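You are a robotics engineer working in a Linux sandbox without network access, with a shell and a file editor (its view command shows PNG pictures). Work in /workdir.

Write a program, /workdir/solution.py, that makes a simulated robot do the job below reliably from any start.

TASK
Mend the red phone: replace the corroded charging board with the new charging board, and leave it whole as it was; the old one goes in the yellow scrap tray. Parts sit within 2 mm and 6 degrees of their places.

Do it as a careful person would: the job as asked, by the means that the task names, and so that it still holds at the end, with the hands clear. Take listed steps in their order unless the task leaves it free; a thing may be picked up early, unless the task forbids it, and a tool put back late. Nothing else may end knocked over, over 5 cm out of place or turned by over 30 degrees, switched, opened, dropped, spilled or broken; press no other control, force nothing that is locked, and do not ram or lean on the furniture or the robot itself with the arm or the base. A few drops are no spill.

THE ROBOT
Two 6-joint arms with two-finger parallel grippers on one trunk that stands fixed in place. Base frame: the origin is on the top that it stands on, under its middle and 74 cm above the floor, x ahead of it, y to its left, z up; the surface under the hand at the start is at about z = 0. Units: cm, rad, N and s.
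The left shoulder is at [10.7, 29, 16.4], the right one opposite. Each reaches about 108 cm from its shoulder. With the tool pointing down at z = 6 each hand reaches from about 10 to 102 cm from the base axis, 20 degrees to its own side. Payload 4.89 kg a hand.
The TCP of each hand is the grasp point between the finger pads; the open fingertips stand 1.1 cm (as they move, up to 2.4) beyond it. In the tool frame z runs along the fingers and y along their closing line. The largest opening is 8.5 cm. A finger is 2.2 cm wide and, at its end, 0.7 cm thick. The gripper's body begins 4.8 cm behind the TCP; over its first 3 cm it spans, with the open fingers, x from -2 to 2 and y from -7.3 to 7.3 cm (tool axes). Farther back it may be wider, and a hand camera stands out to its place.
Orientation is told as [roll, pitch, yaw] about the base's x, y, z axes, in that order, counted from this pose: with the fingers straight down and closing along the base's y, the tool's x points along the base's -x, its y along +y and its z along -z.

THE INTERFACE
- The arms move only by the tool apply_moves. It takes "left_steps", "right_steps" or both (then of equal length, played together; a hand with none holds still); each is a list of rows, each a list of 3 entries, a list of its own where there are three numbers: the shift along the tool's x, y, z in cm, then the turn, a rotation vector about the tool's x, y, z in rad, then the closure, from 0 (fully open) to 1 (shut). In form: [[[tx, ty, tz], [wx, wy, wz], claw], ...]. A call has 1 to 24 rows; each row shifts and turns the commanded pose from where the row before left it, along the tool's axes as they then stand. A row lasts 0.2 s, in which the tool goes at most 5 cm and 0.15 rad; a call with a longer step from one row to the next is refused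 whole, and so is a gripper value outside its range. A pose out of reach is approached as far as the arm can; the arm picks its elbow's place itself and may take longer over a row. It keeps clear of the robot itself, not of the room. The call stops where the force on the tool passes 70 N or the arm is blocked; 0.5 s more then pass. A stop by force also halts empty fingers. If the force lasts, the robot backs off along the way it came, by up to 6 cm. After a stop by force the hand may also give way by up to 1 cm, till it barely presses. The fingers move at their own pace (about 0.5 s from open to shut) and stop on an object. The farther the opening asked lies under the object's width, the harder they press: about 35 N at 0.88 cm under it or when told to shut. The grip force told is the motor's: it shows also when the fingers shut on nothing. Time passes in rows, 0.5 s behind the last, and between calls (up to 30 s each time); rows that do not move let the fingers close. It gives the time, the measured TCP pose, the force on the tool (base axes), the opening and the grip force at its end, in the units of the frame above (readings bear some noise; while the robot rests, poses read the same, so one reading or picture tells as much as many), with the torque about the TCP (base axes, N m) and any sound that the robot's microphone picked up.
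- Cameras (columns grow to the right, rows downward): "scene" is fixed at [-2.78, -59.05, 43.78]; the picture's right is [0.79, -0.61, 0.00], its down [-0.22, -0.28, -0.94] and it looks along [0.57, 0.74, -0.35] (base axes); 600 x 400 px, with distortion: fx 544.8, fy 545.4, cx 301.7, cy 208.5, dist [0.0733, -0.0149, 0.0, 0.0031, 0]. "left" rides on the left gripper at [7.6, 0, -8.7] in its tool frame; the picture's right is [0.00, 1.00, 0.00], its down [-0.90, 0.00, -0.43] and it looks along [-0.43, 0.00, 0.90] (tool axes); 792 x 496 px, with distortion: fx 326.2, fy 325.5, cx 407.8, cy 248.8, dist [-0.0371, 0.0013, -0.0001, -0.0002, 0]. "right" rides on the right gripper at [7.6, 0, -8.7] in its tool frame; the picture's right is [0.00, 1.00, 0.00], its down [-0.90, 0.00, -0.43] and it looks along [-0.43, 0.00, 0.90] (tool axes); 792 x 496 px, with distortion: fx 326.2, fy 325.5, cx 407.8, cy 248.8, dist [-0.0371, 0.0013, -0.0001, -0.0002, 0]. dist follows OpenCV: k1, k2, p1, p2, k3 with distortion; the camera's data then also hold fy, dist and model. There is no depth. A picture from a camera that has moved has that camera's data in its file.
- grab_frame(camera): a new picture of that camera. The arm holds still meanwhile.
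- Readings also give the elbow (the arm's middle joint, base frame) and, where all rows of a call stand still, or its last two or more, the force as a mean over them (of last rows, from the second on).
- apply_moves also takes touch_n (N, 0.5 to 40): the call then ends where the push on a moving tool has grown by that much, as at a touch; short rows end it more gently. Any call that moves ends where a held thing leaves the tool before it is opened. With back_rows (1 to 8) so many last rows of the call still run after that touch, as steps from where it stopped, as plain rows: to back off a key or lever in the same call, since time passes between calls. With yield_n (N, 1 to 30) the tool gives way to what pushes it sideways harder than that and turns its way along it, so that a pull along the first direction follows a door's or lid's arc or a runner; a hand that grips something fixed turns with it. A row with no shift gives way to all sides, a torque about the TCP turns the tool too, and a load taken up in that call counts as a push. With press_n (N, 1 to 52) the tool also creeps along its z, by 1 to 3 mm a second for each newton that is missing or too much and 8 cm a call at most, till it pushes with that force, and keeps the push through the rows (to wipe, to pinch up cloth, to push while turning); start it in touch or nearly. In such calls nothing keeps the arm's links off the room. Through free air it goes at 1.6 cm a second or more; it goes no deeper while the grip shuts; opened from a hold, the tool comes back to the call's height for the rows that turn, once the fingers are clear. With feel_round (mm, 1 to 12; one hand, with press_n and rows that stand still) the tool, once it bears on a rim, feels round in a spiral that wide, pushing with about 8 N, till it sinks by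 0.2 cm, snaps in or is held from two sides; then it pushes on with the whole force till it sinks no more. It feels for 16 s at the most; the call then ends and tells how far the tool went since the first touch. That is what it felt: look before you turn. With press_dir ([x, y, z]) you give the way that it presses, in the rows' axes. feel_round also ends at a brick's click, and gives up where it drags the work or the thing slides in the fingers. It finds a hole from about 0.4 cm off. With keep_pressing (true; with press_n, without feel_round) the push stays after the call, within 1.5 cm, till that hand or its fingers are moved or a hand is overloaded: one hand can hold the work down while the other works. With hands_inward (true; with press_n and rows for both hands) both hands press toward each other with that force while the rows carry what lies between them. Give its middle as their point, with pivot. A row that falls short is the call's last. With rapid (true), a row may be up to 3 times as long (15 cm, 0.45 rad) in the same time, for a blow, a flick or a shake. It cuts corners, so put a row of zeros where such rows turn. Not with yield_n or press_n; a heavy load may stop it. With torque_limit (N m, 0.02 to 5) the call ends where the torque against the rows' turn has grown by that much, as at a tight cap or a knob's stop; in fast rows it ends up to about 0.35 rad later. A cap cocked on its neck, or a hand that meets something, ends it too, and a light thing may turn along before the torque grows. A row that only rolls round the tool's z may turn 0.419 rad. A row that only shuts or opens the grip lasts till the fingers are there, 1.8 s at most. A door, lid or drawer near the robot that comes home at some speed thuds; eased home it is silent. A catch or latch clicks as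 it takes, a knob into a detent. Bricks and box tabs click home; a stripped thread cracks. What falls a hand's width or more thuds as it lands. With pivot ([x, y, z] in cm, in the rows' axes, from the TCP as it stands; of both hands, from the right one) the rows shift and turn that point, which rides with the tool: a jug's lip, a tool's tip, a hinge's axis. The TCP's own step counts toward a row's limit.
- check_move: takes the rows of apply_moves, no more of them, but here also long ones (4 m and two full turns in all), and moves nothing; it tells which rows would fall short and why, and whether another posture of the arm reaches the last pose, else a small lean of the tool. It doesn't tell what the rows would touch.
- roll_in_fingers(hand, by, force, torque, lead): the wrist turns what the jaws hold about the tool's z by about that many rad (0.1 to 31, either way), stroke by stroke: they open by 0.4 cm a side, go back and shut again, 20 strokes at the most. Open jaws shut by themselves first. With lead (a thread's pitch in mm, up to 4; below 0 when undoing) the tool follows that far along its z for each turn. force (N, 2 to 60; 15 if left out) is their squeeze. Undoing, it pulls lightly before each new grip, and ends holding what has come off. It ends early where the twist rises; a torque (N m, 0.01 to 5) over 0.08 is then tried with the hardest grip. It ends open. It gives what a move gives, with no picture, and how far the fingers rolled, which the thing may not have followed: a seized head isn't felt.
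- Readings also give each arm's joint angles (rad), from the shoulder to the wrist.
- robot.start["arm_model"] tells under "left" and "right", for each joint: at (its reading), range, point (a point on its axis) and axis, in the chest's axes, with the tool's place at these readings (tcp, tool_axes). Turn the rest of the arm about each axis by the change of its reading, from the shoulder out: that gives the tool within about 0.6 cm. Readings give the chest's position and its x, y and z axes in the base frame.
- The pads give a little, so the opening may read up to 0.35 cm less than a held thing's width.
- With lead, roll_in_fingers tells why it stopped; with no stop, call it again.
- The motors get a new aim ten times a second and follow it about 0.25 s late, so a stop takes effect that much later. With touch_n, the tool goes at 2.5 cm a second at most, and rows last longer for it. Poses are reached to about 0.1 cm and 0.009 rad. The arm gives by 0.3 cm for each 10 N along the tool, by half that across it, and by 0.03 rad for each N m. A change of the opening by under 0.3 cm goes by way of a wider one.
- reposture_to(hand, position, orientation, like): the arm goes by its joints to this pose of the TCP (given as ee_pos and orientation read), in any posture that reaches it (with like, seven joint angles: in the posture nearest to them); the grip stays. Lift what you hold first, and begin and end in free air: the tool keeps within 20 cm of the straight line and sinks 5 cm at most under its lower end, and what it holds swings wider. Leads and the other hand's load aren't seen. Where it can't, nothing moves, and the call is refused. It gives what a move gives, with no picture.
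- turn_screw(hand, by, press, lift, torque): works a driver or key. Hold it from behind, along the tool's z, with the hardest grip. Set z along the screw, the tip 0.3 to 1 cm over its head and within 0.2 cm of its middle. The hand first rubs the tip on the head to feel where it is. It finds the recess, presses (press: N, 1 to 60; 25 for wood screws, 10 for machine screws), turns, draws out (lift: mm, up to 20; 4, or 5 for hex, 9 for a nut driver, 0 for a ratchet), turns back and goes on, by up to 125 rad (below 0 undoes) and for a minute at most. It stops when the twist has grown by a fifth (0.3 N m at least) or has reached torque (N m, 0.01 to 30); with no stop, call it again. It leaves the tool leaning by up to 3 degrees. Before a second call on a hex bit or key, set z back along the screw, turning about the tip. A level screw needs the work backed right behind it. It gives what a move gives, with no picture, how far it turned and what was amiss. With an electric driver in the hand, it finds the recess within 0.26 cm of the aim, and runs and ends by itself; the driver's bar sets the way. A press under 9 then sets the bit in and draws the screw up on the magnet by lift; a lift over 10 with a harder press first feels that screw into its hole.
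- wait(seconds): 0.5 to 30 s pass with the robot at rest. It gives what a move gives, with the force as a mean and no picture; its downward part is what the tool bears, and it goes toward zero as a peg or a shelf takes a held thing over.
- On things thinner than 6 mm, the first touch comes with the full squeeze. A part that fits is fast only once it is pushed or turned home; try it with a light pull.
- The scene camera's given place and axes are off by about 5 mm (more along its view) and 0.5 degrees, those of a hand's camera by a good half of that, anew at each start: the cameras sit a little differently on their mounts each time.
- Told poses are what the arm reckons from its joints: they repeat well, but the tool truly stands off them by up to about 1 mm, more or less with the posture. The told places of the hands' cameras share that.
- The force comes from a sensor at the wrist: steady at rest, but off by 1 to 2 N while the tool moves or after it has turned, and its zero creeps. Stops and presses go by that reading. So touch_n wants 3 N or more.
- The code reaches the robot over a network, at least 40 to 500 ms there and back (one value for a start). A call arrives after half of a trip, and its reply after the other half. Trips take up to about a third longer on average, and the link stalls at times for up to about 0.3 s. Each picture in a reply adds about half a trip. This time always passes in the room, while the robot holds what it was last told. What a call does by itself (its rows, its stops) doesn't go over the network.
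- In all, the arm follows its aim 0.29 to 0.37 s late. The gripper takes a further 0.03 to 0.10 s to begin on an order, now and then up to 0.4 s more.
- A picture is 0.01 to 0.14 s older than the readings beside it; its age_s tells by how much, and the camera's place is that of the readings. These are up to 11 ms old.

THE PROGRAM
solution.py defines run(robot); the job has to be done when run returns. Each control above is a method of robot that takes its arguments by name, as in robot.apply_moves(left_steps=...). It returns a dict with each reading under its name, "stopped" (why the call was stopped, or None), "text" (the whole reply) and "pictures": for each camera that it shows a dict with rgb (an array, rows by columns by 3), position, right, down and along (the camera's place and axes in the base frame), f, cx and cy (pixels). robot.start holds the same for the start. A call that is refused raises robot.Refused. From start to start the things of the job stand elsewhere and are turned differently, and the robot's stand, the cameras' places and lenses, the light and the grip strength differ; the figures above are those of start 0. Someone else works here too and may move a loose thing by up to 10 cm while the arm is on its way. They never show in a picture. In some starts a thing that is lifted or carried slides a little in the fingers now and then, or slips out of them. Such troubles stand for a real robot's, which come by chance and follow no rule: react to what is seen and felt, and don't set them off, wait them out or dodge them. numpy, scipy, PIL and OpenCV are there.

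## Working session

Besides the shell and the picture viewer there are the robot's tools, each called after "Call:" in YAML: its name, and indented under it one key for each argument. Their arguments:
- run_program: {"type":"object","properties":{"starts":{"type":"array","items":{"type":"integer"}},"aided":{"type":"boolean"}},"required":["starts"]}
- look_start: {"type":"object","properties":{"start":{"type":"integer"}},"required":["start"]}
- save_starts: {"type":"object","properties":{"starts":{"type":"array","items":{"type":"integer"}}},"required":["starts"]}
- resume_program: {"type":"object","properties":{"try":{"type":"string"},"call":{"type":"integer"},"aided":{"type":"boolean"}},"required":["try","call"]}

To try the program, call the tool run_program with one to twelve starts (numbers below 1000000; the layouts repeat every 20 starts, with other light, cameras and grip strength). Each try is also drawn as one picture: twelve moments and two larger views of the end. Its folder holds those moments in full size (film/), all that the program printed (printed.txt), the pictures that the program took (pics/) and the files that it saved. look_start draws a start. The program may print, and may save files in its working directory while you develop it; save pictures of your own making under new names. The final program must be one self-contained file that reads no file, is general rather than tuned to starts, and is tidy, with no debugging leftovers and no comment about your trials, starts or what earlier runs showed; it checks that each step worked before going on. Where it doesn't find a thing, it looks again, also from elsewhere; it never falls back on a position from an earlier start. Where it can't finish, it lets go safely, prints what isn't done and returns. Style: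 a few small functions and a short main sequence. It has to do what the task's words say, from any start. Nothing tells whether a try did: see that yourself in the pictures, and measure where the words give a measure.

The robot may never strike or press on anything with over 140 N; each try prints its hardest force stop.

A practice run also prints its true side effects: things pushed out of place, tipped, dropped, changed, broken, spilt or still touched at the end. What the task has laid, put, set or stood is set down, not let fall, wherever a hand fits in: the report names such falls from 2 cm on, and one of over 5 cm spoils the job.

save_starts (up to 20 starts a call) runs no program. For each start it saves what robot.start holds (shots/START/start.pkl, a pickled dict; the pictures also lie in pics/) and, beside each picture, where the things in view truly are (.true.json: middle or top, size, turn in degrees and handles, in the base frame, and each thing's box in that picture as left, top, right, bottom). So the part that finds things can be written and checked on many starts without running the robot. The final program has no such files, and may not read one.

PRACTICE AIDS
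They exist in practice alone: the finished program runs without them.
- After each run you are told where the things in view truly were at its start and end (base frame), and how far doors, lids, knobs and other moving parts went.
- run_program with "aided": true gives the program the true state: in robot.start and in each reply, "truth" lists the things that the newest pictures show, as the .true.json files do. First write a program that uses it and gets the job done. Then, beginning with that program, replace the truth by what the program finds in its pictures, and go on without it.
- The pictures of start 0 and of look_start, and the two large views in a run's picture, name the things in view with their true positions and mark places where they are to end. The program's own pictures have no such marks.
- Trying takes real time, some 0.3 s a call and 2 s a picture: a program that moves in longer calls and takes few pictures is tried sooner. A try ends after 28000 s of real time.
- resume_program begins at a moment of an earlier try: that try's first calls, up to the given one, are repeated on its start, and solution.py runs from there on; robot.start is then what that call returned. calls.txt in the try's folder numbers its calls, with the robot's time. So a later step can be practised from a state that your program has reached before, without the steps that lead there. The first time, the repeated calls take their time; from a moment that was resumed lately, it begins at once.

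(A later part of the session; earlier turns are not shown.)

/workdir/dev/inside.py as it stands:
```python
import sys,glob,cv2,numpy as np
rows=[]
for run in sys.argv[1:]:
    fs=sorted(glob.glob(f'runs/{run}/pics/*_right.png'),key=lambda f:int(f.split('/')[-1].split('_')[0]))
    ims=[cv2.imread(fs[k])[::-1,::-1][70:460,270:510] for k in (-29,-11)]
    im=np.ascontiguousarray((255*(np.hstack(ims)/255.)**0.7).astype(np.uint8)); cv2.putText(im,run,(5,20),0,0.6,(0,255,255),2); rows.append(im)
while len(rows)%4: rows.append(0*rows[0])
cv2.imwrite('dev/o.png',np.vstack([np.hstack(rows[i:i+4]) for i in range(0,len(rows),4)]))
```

Call:
run_program:
  starts: [212,213,214,215,216,217,218,219,220,221,228,229]

```text
start 212: the program ran to its end; ended at 483 s after 394 calls; force stops 0; side effects: none; picture: runs/037_start212/film.png
truly, at the start (base frame, cm): new charging board middle [22.8, -9.5, 1.7], turned -90.0 degrees; red back shell middle [33.8, 13.5, 3.9], turned -90.0 degrees; fix scrap top [38.8, -16.5, 1.2], turned -90.0 degrees; phone repair leaflet middle [59.0, 13.5, 13.3], turned -90.0 degrees; yellow scrap tray middle [38.8, -16.5, 1.9], turned -90.0 degrees; clamped phone middle [33.8, 13.5, 2.3], turned -90.0 degrees; green repair board middle [31.8, 13.5, 0.8], turned -90.0 degrees
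truly, at the end (base frame, cm): red back shell middle [33.8, 13.5, 3.9], turned -90.0 degrees; corroded charging board middle [38.9, -16.4, 1.4], turned -180.0 degrees; fix scrap top [38.8, -16.5, 1.2], turned -90.0 degrees; yellow scrap tray middle [38.8, -16.5, 1.9], turned -90.0 degrees; clamped phone middle [33.8, 13.5, 2.3], turned -90.0 degrees; phone repair leaflet middle [59.0, 13.5, 13.3], turned -90.0 degrees; green repair board middle [31.8, 13.5, 0.8], turned -90.0 degrees

start 213: the program ran to its end; ended at 523 s after 392 calls; force stops 0; side effects: none; picture: runs/037_start213/film.png
truly, at the start (base frame, cm): new charging board middle [27.8, -9.5, 1.7], turned -90.0 degrees; red back shell middle [38.8, 13.5, 3.9], turned -90.0 degrees; fix scrap top [43.8, -16.5, 1.2], turned -90.0 degrees; phone repair leaflet middle [64.0, 13.5, 13.3], turned -90.0 degrees; clamped phone middle [38.8, 13.5, 2.3], turned -90.0 degrees; green repair board middle [36.8, 13.5, 0.8], turned -90.0 degrees; yellow scrap tray middle [43.8, -16.5, 1.9], turned -90.0 degrees
truly, at the end (base frame, cm): red back shell middle [38.8, 13.5, 3.9], turned -90.0 degrees; corroded charging board middle [43.8, -16.5, 1.4], turned 180.0 degrees; fix scrap top [43.8, -16.5, 1.2], turned -90.0 degrees; yellow scrap tray middle [43.8, -16.5, 1.9], turned -90.0 degrees; clamped phone middle [38.8, 13.5, 2.3], turned -90.0 degrees; green repair board middle [36.8, 13.5, 0.8], turned -90.0 degrees; phone repair leaflet middle [64.0, 13.5, 13.3], turned -90.0 degrees

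start 214: the program ran to its end; ended at 521 s after 393 calls; force stops 0; side effects: none; picture: runs/037_start214/film.png
truly, at the start (base frame, cm): new charging board middle [22.8, -9.5, 1.7], turned -90.0 degrees; red back shell middle [33.8, 13.5, 3.9], turned -90.0 degrees; fix scrap top [38.8, -16.5, 1.2], turned -90.0 degrees; yellow scrap tray middle [38.8, -16.5, 1.9], turned -90.0 degrees; phone repair leaflet middle [59.0, 13.5, 13.3], turned -90.0 degrees; clamped phone middle [33.8, 13.5, 2.3], turned -90.0 degrees; green repair board middle [31.8, 13.5, 0.8], turned -90.0 degrees
truly, at the end (base frame, cm): red back shell middle [33.8, 13.5, 3.9], turned -90.0 degrees; corroded charging board middle [38.8, -16.5, 1.4], turned -179.0 degrees; fix scrap top [38.8, -16.5, 1.2], turned -90.0 degrees; yellow scrap tray middle [38.8, -16.5, 1.9], turned -90.0 degrees; clamped phone middle [33.8, 13.5, 2.3], turned -90.0 degrees; phone repair leaflet middle [59.0, 13.5, 13.3], turned -90.0 degrees; green repair board middle [31.8, 13.5, 0.8], turned -90.0 degrees

start 215: the program ran to its end; ended at 659 s after 395 calls; force stops 0; side effects: none; picture: runs/037_start215/film.png
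truly, at the start (base frame, cm): new charging board middle [27.8, -9.5, 1.7], turned -90.0 degrees; red back shell middle [38.8, 13.5, 3.9], turned -90.0 degrees; fix scrap top [43.8, -16.5, 1.2], turned -90.0 degrees; phone repair leaflet middle [64.0, 13.5, 13.3], turned -90.0 degrees; yellow scrap tray middle [43.8, -16.5, 1.9], turned -90.0 degrees; clamped phone middle [38.8, 13.5, 2.3], turned -90.0 degrees; green repair board middle [36.8, 13.5, 0.8], turned -90.0 degrees
truly, at the end (base frame, cm): red back shell middle [38.8, 13.5, 3.9], turned -90.0 degrees; corroded charging board middle [43.9, -16.5, 1.4], turned -180.0 degrees; fix scrap top [43.8, -16.5, 1.2], turned -90.0 degrees; yellow scrap tray middle [43.8, -16.5, 1.9], turned -90.0 degrees; clamped phone middle [38.8, 13.5, 2.3], turned -90.0 degrees; phone repair leaflet middle [64.0, 13.5, 13.3], turned -90.0 degrees; green repair board middle [36.8, 13.5, 0.8], turned -90.0 degrees

start 216: the program ran to its end; ended at 493 s after 395 calls; force stops 0; side effects: none; picture: runs/037_start216/film.png
truly, at the start (base frame, cm): new charging board middle [27.8, -9.5, 1.7], turned -90.0 degrees; red back shell middle [38.8, 13.5, 3.9], turned -90.0 degrees; fix scrap top [43.8, -16.5, 1.2], turned -90.0 degrees; yellow scrap tray middle [43.8, -16.5, 1.9], turned -90.0 degrees; phone repair leaflet middle [64.0, 13.5, 13.3], turned -90.0 degrees; clamped phone middle [38.8, 13.5, 2.3], turned -90.0 degrees
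truly, at the end (base frame, cm): red back shell middle [38.8, 13.5, 3.9], turned -90.0 degrees; corroded charging board middle [43.7, -16.4, 1.4], turned -180.0 degrees; fix scrap top [43.8, -16.5, 1.2], turned -90.0 degrees; yellow scrap tray middle [43.8, -16.5, 1.9], turned -90.0 degrees; clamped phone middle [38.8, 13.5, 2.3], turned -90.0 degrees; green repair board middle [36.8, 13.5, 0.8], turned -90.0 degrees; phone repair leaflet middle [64.0, 13.5, 13.3], turned -90.0 degrees

start 217: the program ran to its end; ended at 507 s after 400 calls; force stops 0; side effects: none; picture: runs/037_start217/film.png
truly, at the start (base frame, cm): new charging board middle [27.8, -9.5, 1.7], turned -90.0 degrees; red back shell middle [38.8, 13.5, 3.9], turned -90.0 degrees; fix scrap top [43.8, -16.5, 1.2], turned -90.0 degrees; yellow scrap tray middle [43.8, -16.5, 1.9], turned -90.0 degrees; phone repair leaflet middle [64.0, 13.5, 13.3], turned -90.0 degrees; clamped phone middle [38.8, 13.5, 2.3], turned -90.0 degrees; green repair board middle [36.8, 13.5, 0.8], turned -90.0 degrees
truly, at the end (base frame, cm): new charging board middle [38.8, 19.6, 3.0], turned -90.0 degrees; red back shell middle [38.8, 13.5, 3.9], turned -90.0 degrees; corroded charging board middle [43.9, -16.6, 1.4], turned -180.0 degrees; fix scrap top [43.8, -16.5, 1.2], turned -90.0 degrees; yellow scrap tray middle [43.8, -16.5, 1.9], turned -90.0 degrees; clamped phone middle [38.8, 13.5, 2.3], turned -90.0 degrees; phone repair leaflet middle [64.0, 13.5, 13.3], turned -90.0 degrees; green repair board middle [36.8, 13.5, 0.8], turned -90.0 degrees

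start 218: the program ran to its end; ended at 545 s after 398 calls; force stops 0; side effects: none; picture: runs/037_start218/film.png
truly, at the start (base frame, cm): new charging board middle [27.8, -9.5, 1.7], turned -90.0 degrees; red back shell middle [38.8, 13.5, 3.9], turned -90.0 degrees; fix scrap top [43.8, -16.5, 1.2], turned -90.0 degrees; phone repair leaflet middle [64.0, 13.5, 13.3], turned -90.0 degrees; yellow scrap tray middle [43.8, -16.5, 1.9], turned -90.0 degrees; clamped phone middle [38.8, 13.5, 2.3], turned -90.0 degrees; green repair board middle [36.8, 13.5, 0.8], turned -90.0 degrees
truly, at the end (base frame, cm): red back shell middle [38.8, 13.5, 3.9], turned -90.0 degrees; corroded charging board middle [43.7, -16.4, 1.4], turned 180.0 degrees; fix scrap top [43.8, -16.5, 1.2], turned -90.0 degrees; yellow scrap tray middle [43.8, -16.5, 1.9], turned -90.0 degrees; clamped phone middle [38.8, 13.5, 2.3], turned -90.0 degrees; phone repair leaflet middle [64.0, 13.5, 13.3], turned -90.0 degrees; green repair board middle [36.8, 13.5, 0.8], turned -90.0 degrees

start 219: the program ran to its end; ended at 480 s after 392 calls; force stops 0; side effects: none; picture: runs/037_start219/film.png
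truly, at the start (base frame, cm): new charging board middle [27.8, -9.5, 1.7], turned -90.0 degrees; red back shell middle [38.8, 13.5, 3.9], turned -90.0 degrees; fix scrap top [43.8, -16.5, 1.2], turned -90.0 degrees; yellow scrap tray middle [43.8, -16.5, 1.9], turned -90.0 degrees; phone repair leaflet middle [64.0, 13.5, 13.3], turned -90.0 degrees; clamped phone middle [38.8, 13.5, 2.3], turned -90.0 degrees; green repair board middle [36.8, 13.5, 0.8], turned -90.0 degrees
truly, at the end (base frame, cm): red back shell middle [38.8, 13.5, 3.9], turned -90.0 degrees; corroded charging board middle [43.7, -16.5, 1.4], turned -180.0 degrees; fix scrap top [43.8, -16.5, 1.2], turned -90.0 degrees; yellow scrap tray middle [43.8, -16.5, 1.9], turned -90.0 degrees; clamped phone middle [38.8, 13.5, 2.3], turned -90.0 degrees; green repair board middle [36.8, 13.5, 0.8], turned -90.0 degrees; phone repair leaflet middle [64.0, 13.5, 13.3], turned -90.0 degrees

start 220: the program ran to its end; ended at 510 s after 392 calls; force stops 0; side effects: none; picture: runs/037_start220/film.png
truly, at the start (base frame, cm): new charging board middle [27.8, -9.5, 1.7], turned -90.0 degrees; red back shell middle [38.8, 13.5, 3.9], turned -90.0 degrees; fix scrap top [42.2, -5.8, 1.2], turned 80.0 degrees; phone repair leaflet middle [64.2, 11.9, 13.3], turned -90.0 degrees; yellow scrap tray middle [42.2, -5.8, 1.9], turned 80.0 degrees; clamped phone middle [38.8, 13.5, 2.3], turned -90.0 degrees; green repair board middle [36.8, 13.5, 0.8], turned -90.0 degrees
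truly, at the end (base frame, cm): red back shell middle [38.8, 13.5, 3.9], turned -91.0 degrees; corroded charging board middle [42.5, -5.8, 1.4], turned 170.0 degrees; fix scrap top [42.4, -5.8, 1.2], turned 79.0 degrees; yellow scrap tray middle [42.4, -5.8, 1.9], turned 79.0 degrees; clamped phone middle [38.8, 13.5, 2.3], turned -90.0 degrees; green repair board middle [36.8, 13.5, 0.8], turned -90.0 degrees; phone repair leaflet middle [64.2, 11.9, 13.3], turned -90.0 degrees

start 221: the program ran to its end; ended at 667 s after 389 calls; force stops 0; side effects: none; picture: runs/037_start221/film.png
truly, at the start (base frame, cm): new charging board middle [22.8, -14.5, 1.7], turned -90.0 degrees; red back shell middle [33.8, 8.5, 3.9], turned -90.0 degrees; fix scrap top [35.2, -13.8, 1.2], turned -175.0 degrees; yellow scrap tray middle [35.2, -13.8, 1.9], turned -175.0 degrees; phone repair leaflet middle [59.6, 9.2, 13.3], turned -91.0 degrees; clamped phone middle [33.8, 8.5, 2.3], turned -90.0 degrees
truly, at the end (base frame, cm): red back shell middle [33.8, 8.5, 3.9], turned -90.0 degrees; corroded charging board middle [35.2, -13.8, 1.4], turned -85.0 degrees; fix scrap top [35.2, -13.8, 1.2], turned -175.0 degrees; yellow scrap tray middle [35.2, -13.8, 1.9], turned -175.0 degrees; clamped phone middle [33.8, 8.5, 2.3], turned -90.0 degrees; green repair board middle [31.8, 8.5, 0.8], turned -90.0 degrees; phone repair leaflet middle [59.6, 9.2, 13.3], turned -91.0 degrees

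start 228: the program ran to its end; ended at 501 s after 392 calls; force stops 0; side effects: none; picture: runs/037_start228/film.png
truly, at the start (base frame, cm): new charging board middle [22.8, -4.5, 1.7], turned -90.0 degrees; red back shell middle [33.8, 18.5, 3.9], turned -90.0 degrees; fix scrap top [24.1, -12.8, 1.2], turned -9.0 degrees; phone repair leaflet middle [59.6, 17.6, 13.3], turned -89.0 degrees; clamped phone middle [33.8, 18.5, 2.3], turned -90.0 degrees; green repair board middle [31.8, 18.5, 0.8], turned -90.0 degrees
truly, at the end (base frame, cm): red back shell middle [33.8, 18.5, 3.9], turned -90.0 degrees; corroded charging board middle [24.1, -12.9, 1.4], turned -98.0 degrees; fix scrap top [24.1, -12.8, 1.2], turned -9.0 degrees; yellow scrap tray middle [24.1, -12.8, 1.9], turned -9.0 degrees; clamped phone middle [33.8, 18.5, 2.3], turned -90.0 degrees; green repair board middle [31.8, 18.5, 0.8], turned -90.0 degrees

start 229: the program ran to its end; ended at 493 s after 396 calls; force stops 0; side effects: none; picture: runs/037_start229/film.png
truly, at the start (base frame, cm): new charging board middle [27.8, -9.5, 1.7], turned -90.0 degrees; red back shell middle [38.8, 13.5, 3.9], turned -90.0 degrees; fix scrap top [38.8, -10.8, 1.2], turned -95.0 degrees; phone repair leaflet middle [64.0, 13.5, 13.3], turned -90.0 degrees; yellow scrap tray middle [38.8, -10.8, 1.9], turned -95.0 degrees; clamped phone middle [38.8, 13.5, 2.3], turned -90.0 degrees; green repair board middle [36.8, 13.5, 0.8], turned -90.0 degrees
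truly, at the end (base frame, cm): red back shell middle [38.8, 13.5, 3.9], turned -90.0 degrees; corroded charging board middle [39.0, -10.7, 1.4], turned 175.0 degrees; fix scrap top [38.8, -10.8, 1.2], turned -95.0 degrees; yellow scrap tray middle [38.8, -10.8, 1.9], turned -95.0 degrees; clamped phone middle [38.8, 13.5, 2.3], turned -90.0 degrees; green repair board middle [36.8, 13.5, 0.8], turned -90.0 degrees; phone repair leaflet middle [64.0, 13.5, 13.3], turned -90.0 degrees
```

```bash
cd /workdir; md5sum solution.py dev/main.py; ls -d runs/037_*; python3 dev/inside.py $(cd runs; ls -d 037_*); wc -l solution.py
```

```text
f56b5fab818906d9629673f8b3f5f88f  solution.py
f56b5fab818906d9629673f8b3f5f88f  dev/main.py
runs/037_start212
runs/037_start213
runs/037_start214
runs/037_start215
runs/037_start216
runs/037_start217
runs/037_start218
runs/037_start219
runs/037_start220
runs/037_start221
runs/037_start228
runs/037_start229
914 solution.py
```

View /workdir/dev/o.png

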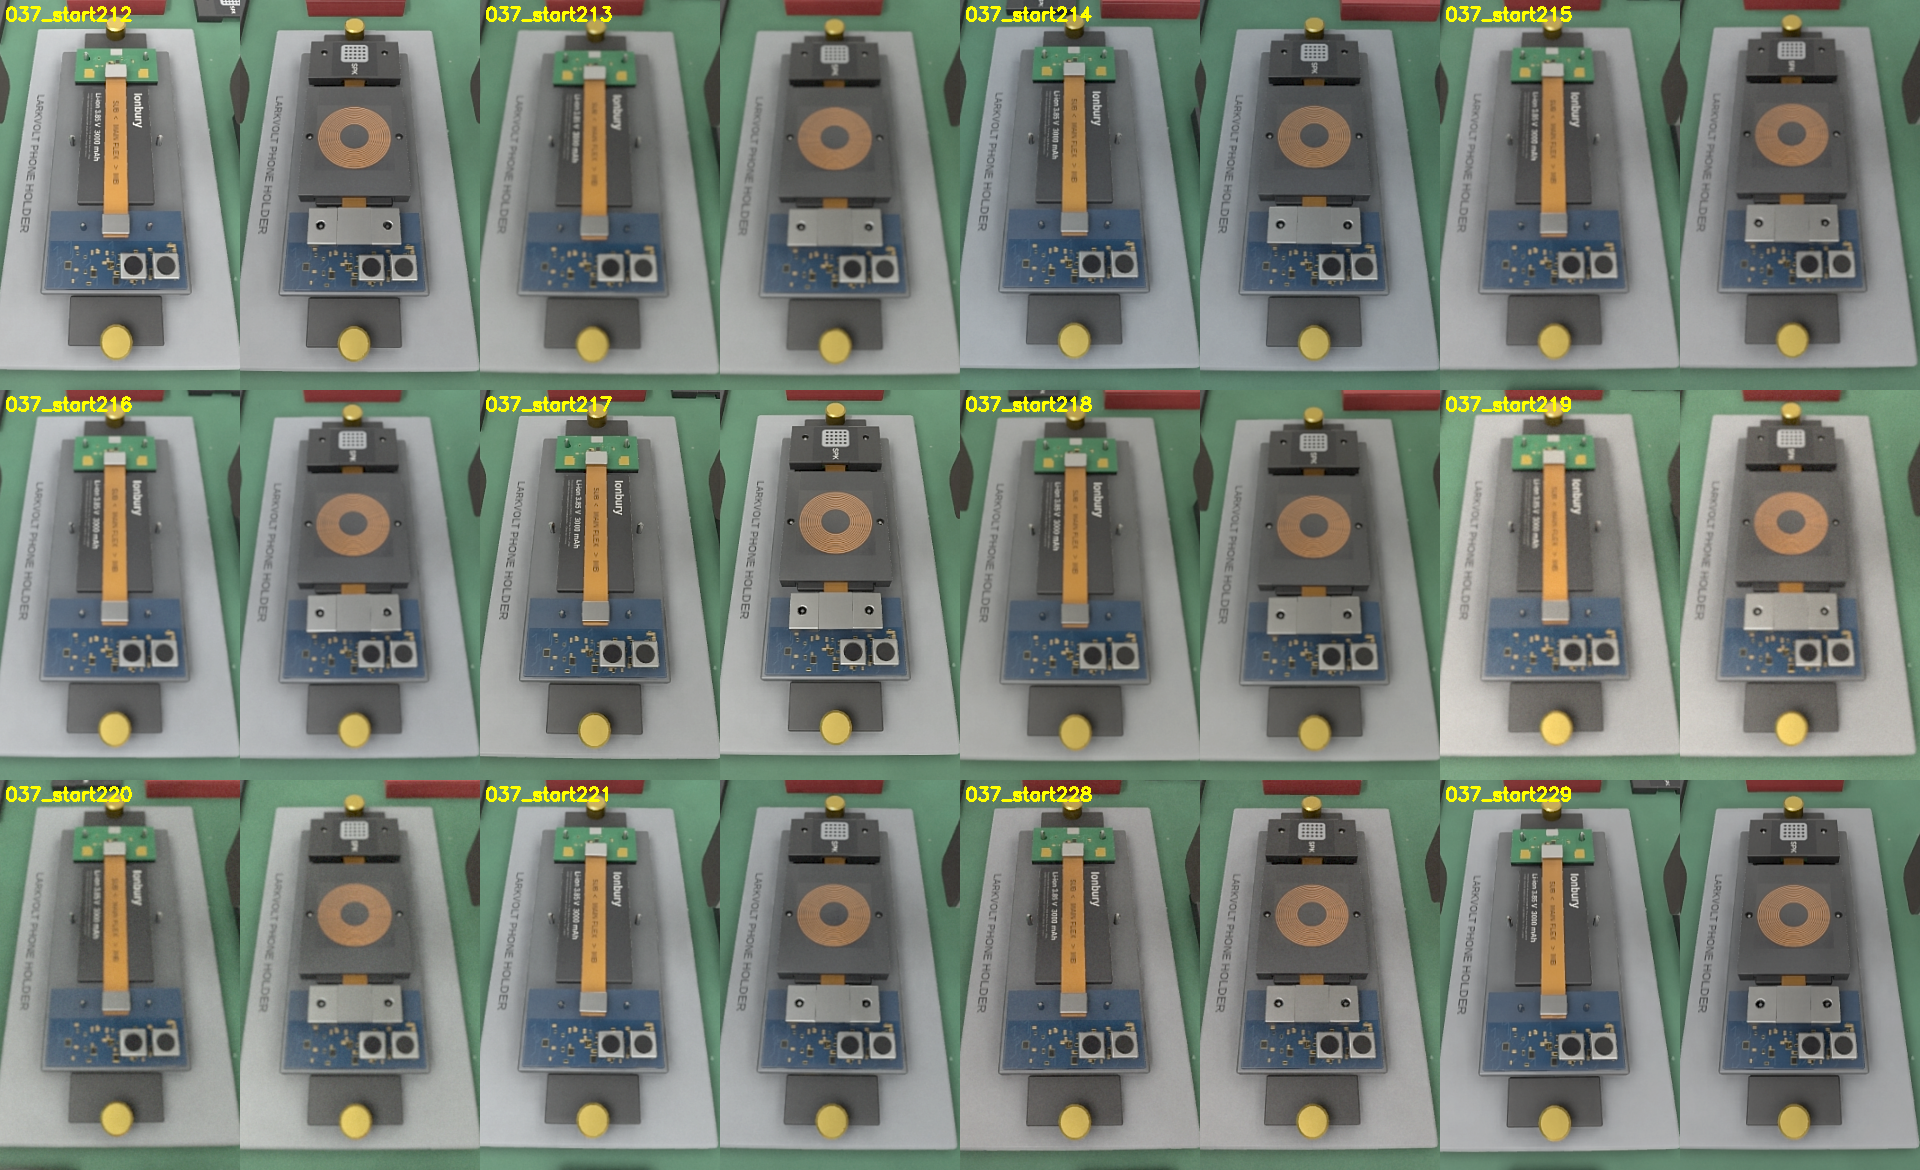

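```bash
cd /workdir; ls runs/037_start212 runs/037_start212/film; for d in runs/037_*; do echo "== $d"; cat $d/printed.txt | tail -5; done; cat dev/inside.py
```

```text
runs/037_start212:
calls.txt
film
film.png
pics
printed.txt
solution.py

runs/037_start212/film:
00_0s.png
01_23s.png
02_49s.png
03_77s.png
04_101s.png
05_126s.png
06_159s.png
07_198s.png
08_248s.png
09_330s.png
10_410s.png
11_483s.png
== runs/037_start212
== runs/037_start213
== runs/037_start214
== runs/037_start215
== runs/037_start216
== runs/037_start217
== runs/037_start218
== runs/037_start219
== runs/037_start220
== runs/037_start221
== runs/037_start228
== runs/037_start229
import sys,glob,cv2,numpy as np
rows=[]
for run in sys.argv[1:]:
    fs=sorted(glob.glob(f'runs/{run}/pics/*_right.png'),key=lambda f:int(f.split('/')[-1].split('_')[0]))
    ims=[cv2.imread(fs[k])[::-1,::-1][70:460,270:510] for k in (-29,-11)]
    im=np.ascontiguousarray((255*(np.hstack(ims)/255.)**0.7).astype(np.uint8)); cv2.putText(im,run,(5,20),0,0.6,(0,255,255),2); rows.append(im)
while len(rows)%4: rows.append(0*rows[0])
cv2.imwrite('dev/o.png',np.vstack([np.hstack(rows[i:i+4]) for i in range(0,len(rows),4)]))
```

```bash
cd /workdir; python3 - <<'E'
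import glob,cv2,numpy as np
ims=[]
for d in sorted(glob.glob('runs/037_*')):
    f=sorted(glob.glob(d+'/film/*.png'))[-1]
    im=cv2.imread(f); im=cv2.resize(im,(600,int(600*im.shape[0]/im.shape[1])))
    cv2.putText(im,d.split('/')[-1],(5,20),0,0.6,(0,255,255),2); ims.append(im)
cv2.imwrite('dev/ends037.png',np.vstack([np.hstack(ims[i:i+3]) for i in range(0,12,3)]))
E
for d in runs/037_*; do md5sum $d/solution.py; done | cut -c1-32 | sort | uniq -c; grep -nE "open\(|imread|imwrite|pickle|truth|np\.load|np\.save" solution.py
```

```text
     12 f56b5fab818906d9629673f8b3f5f88f
```

View /workdir/runs/037_start229/film.png

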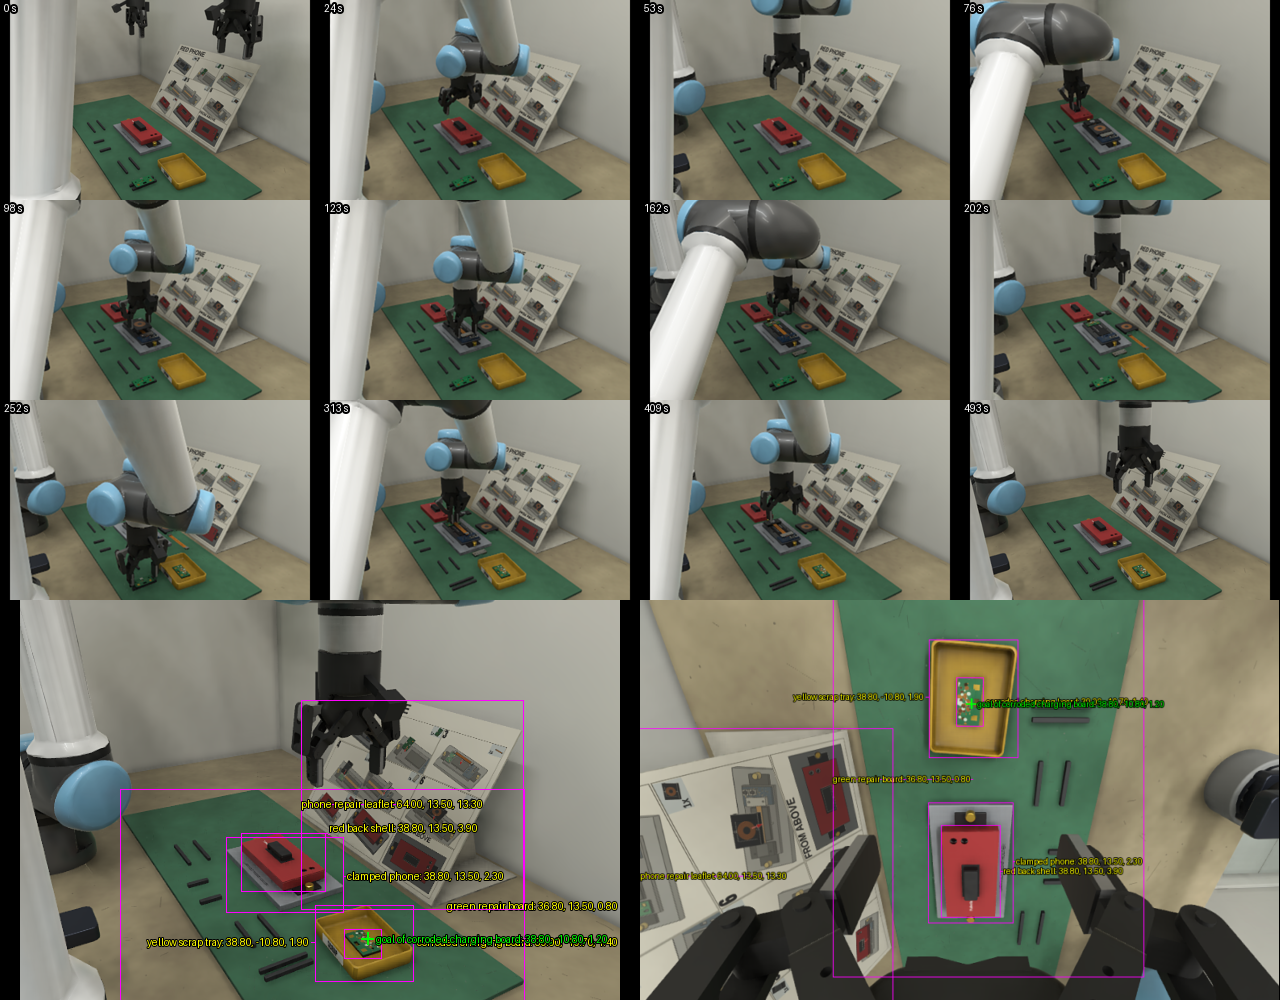

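View /workdir/dev/ends037.png

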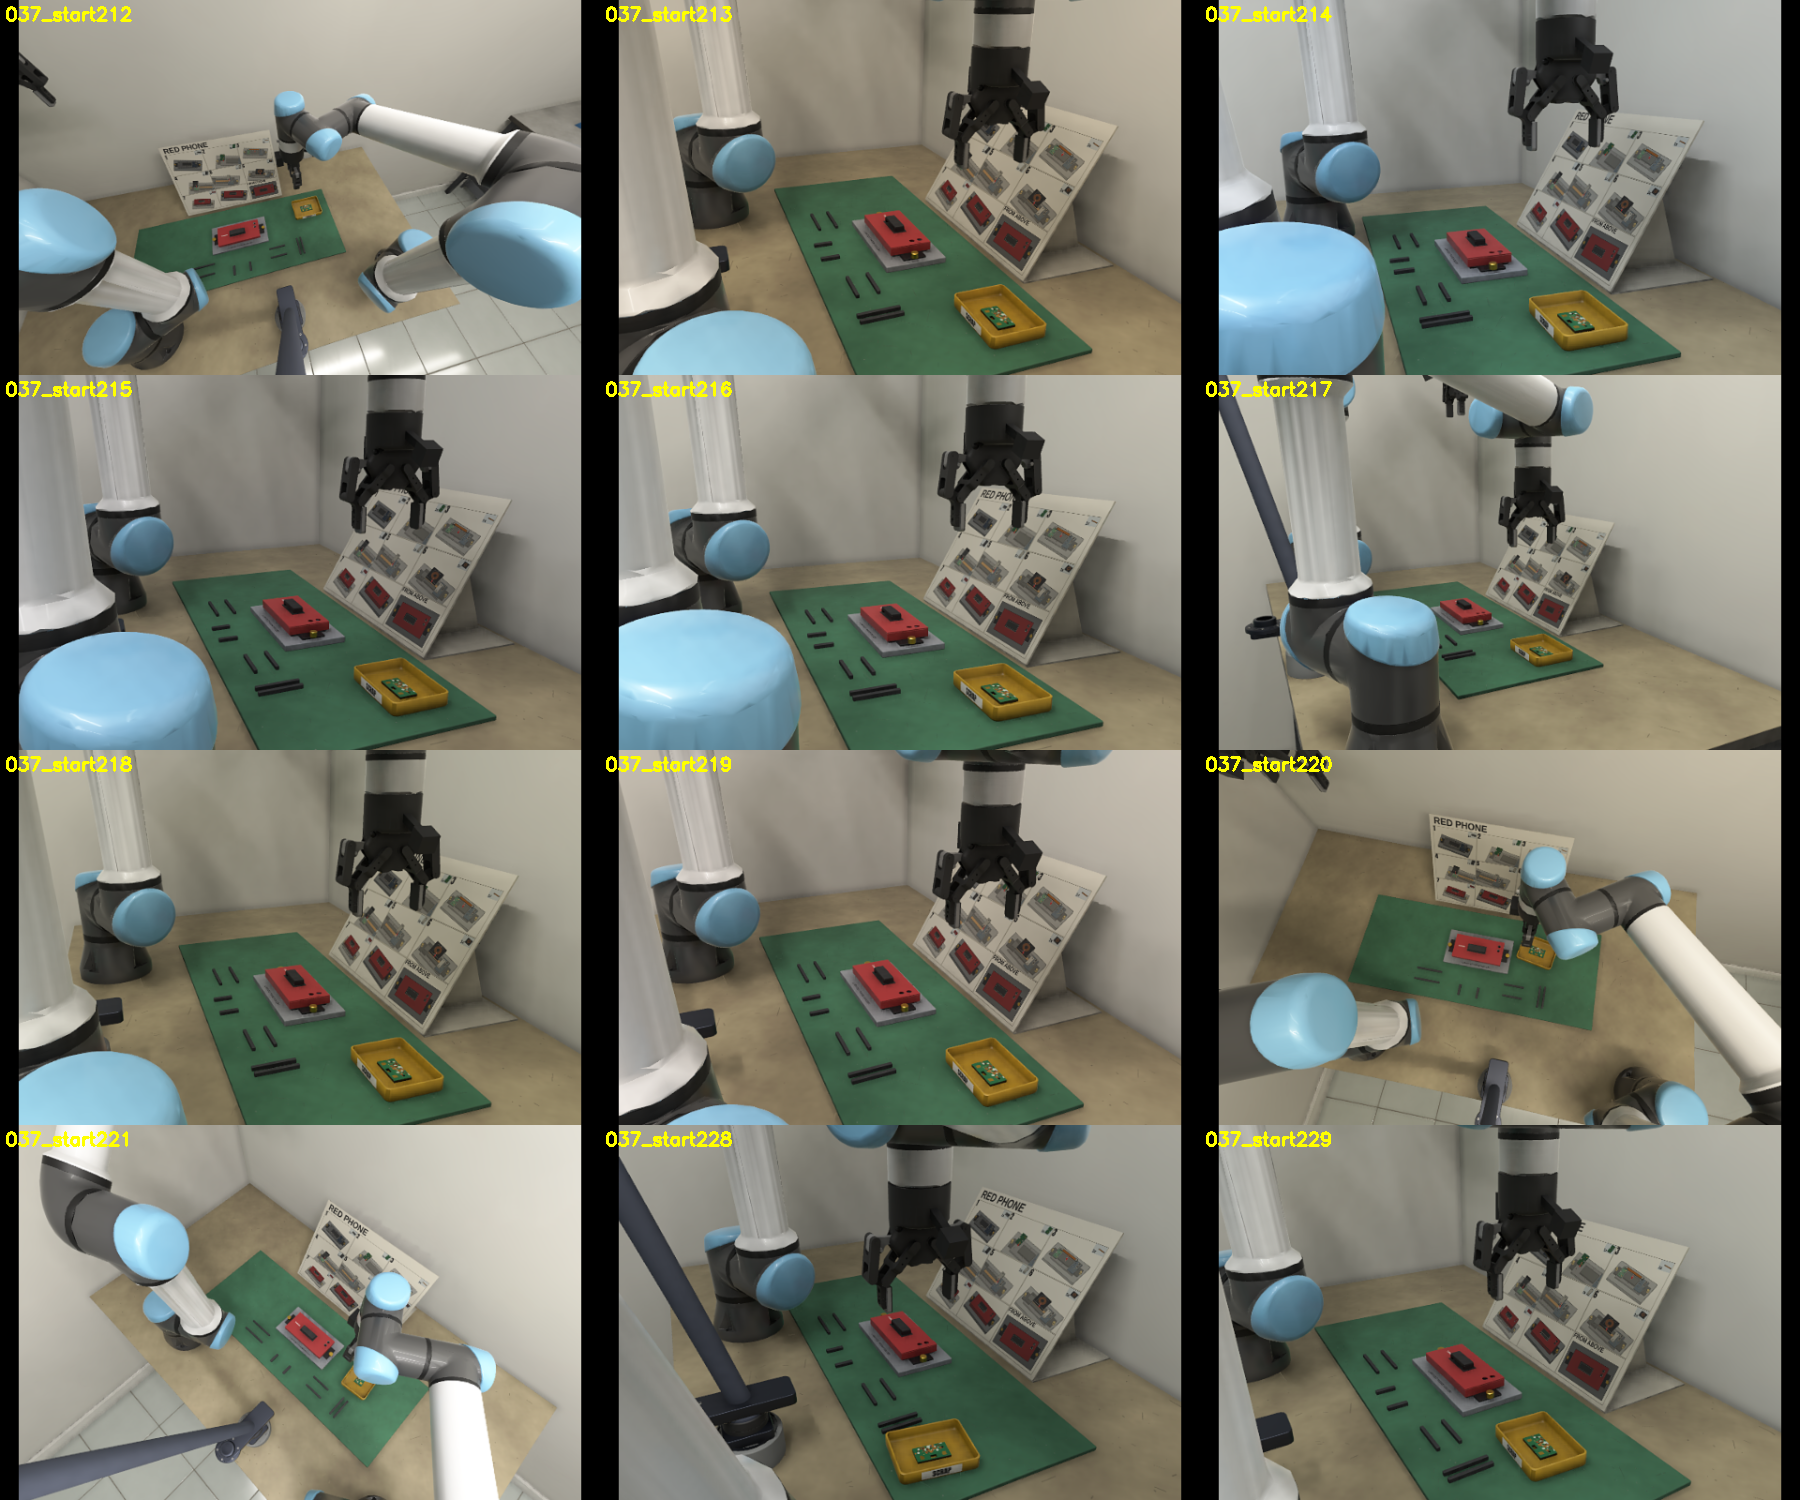

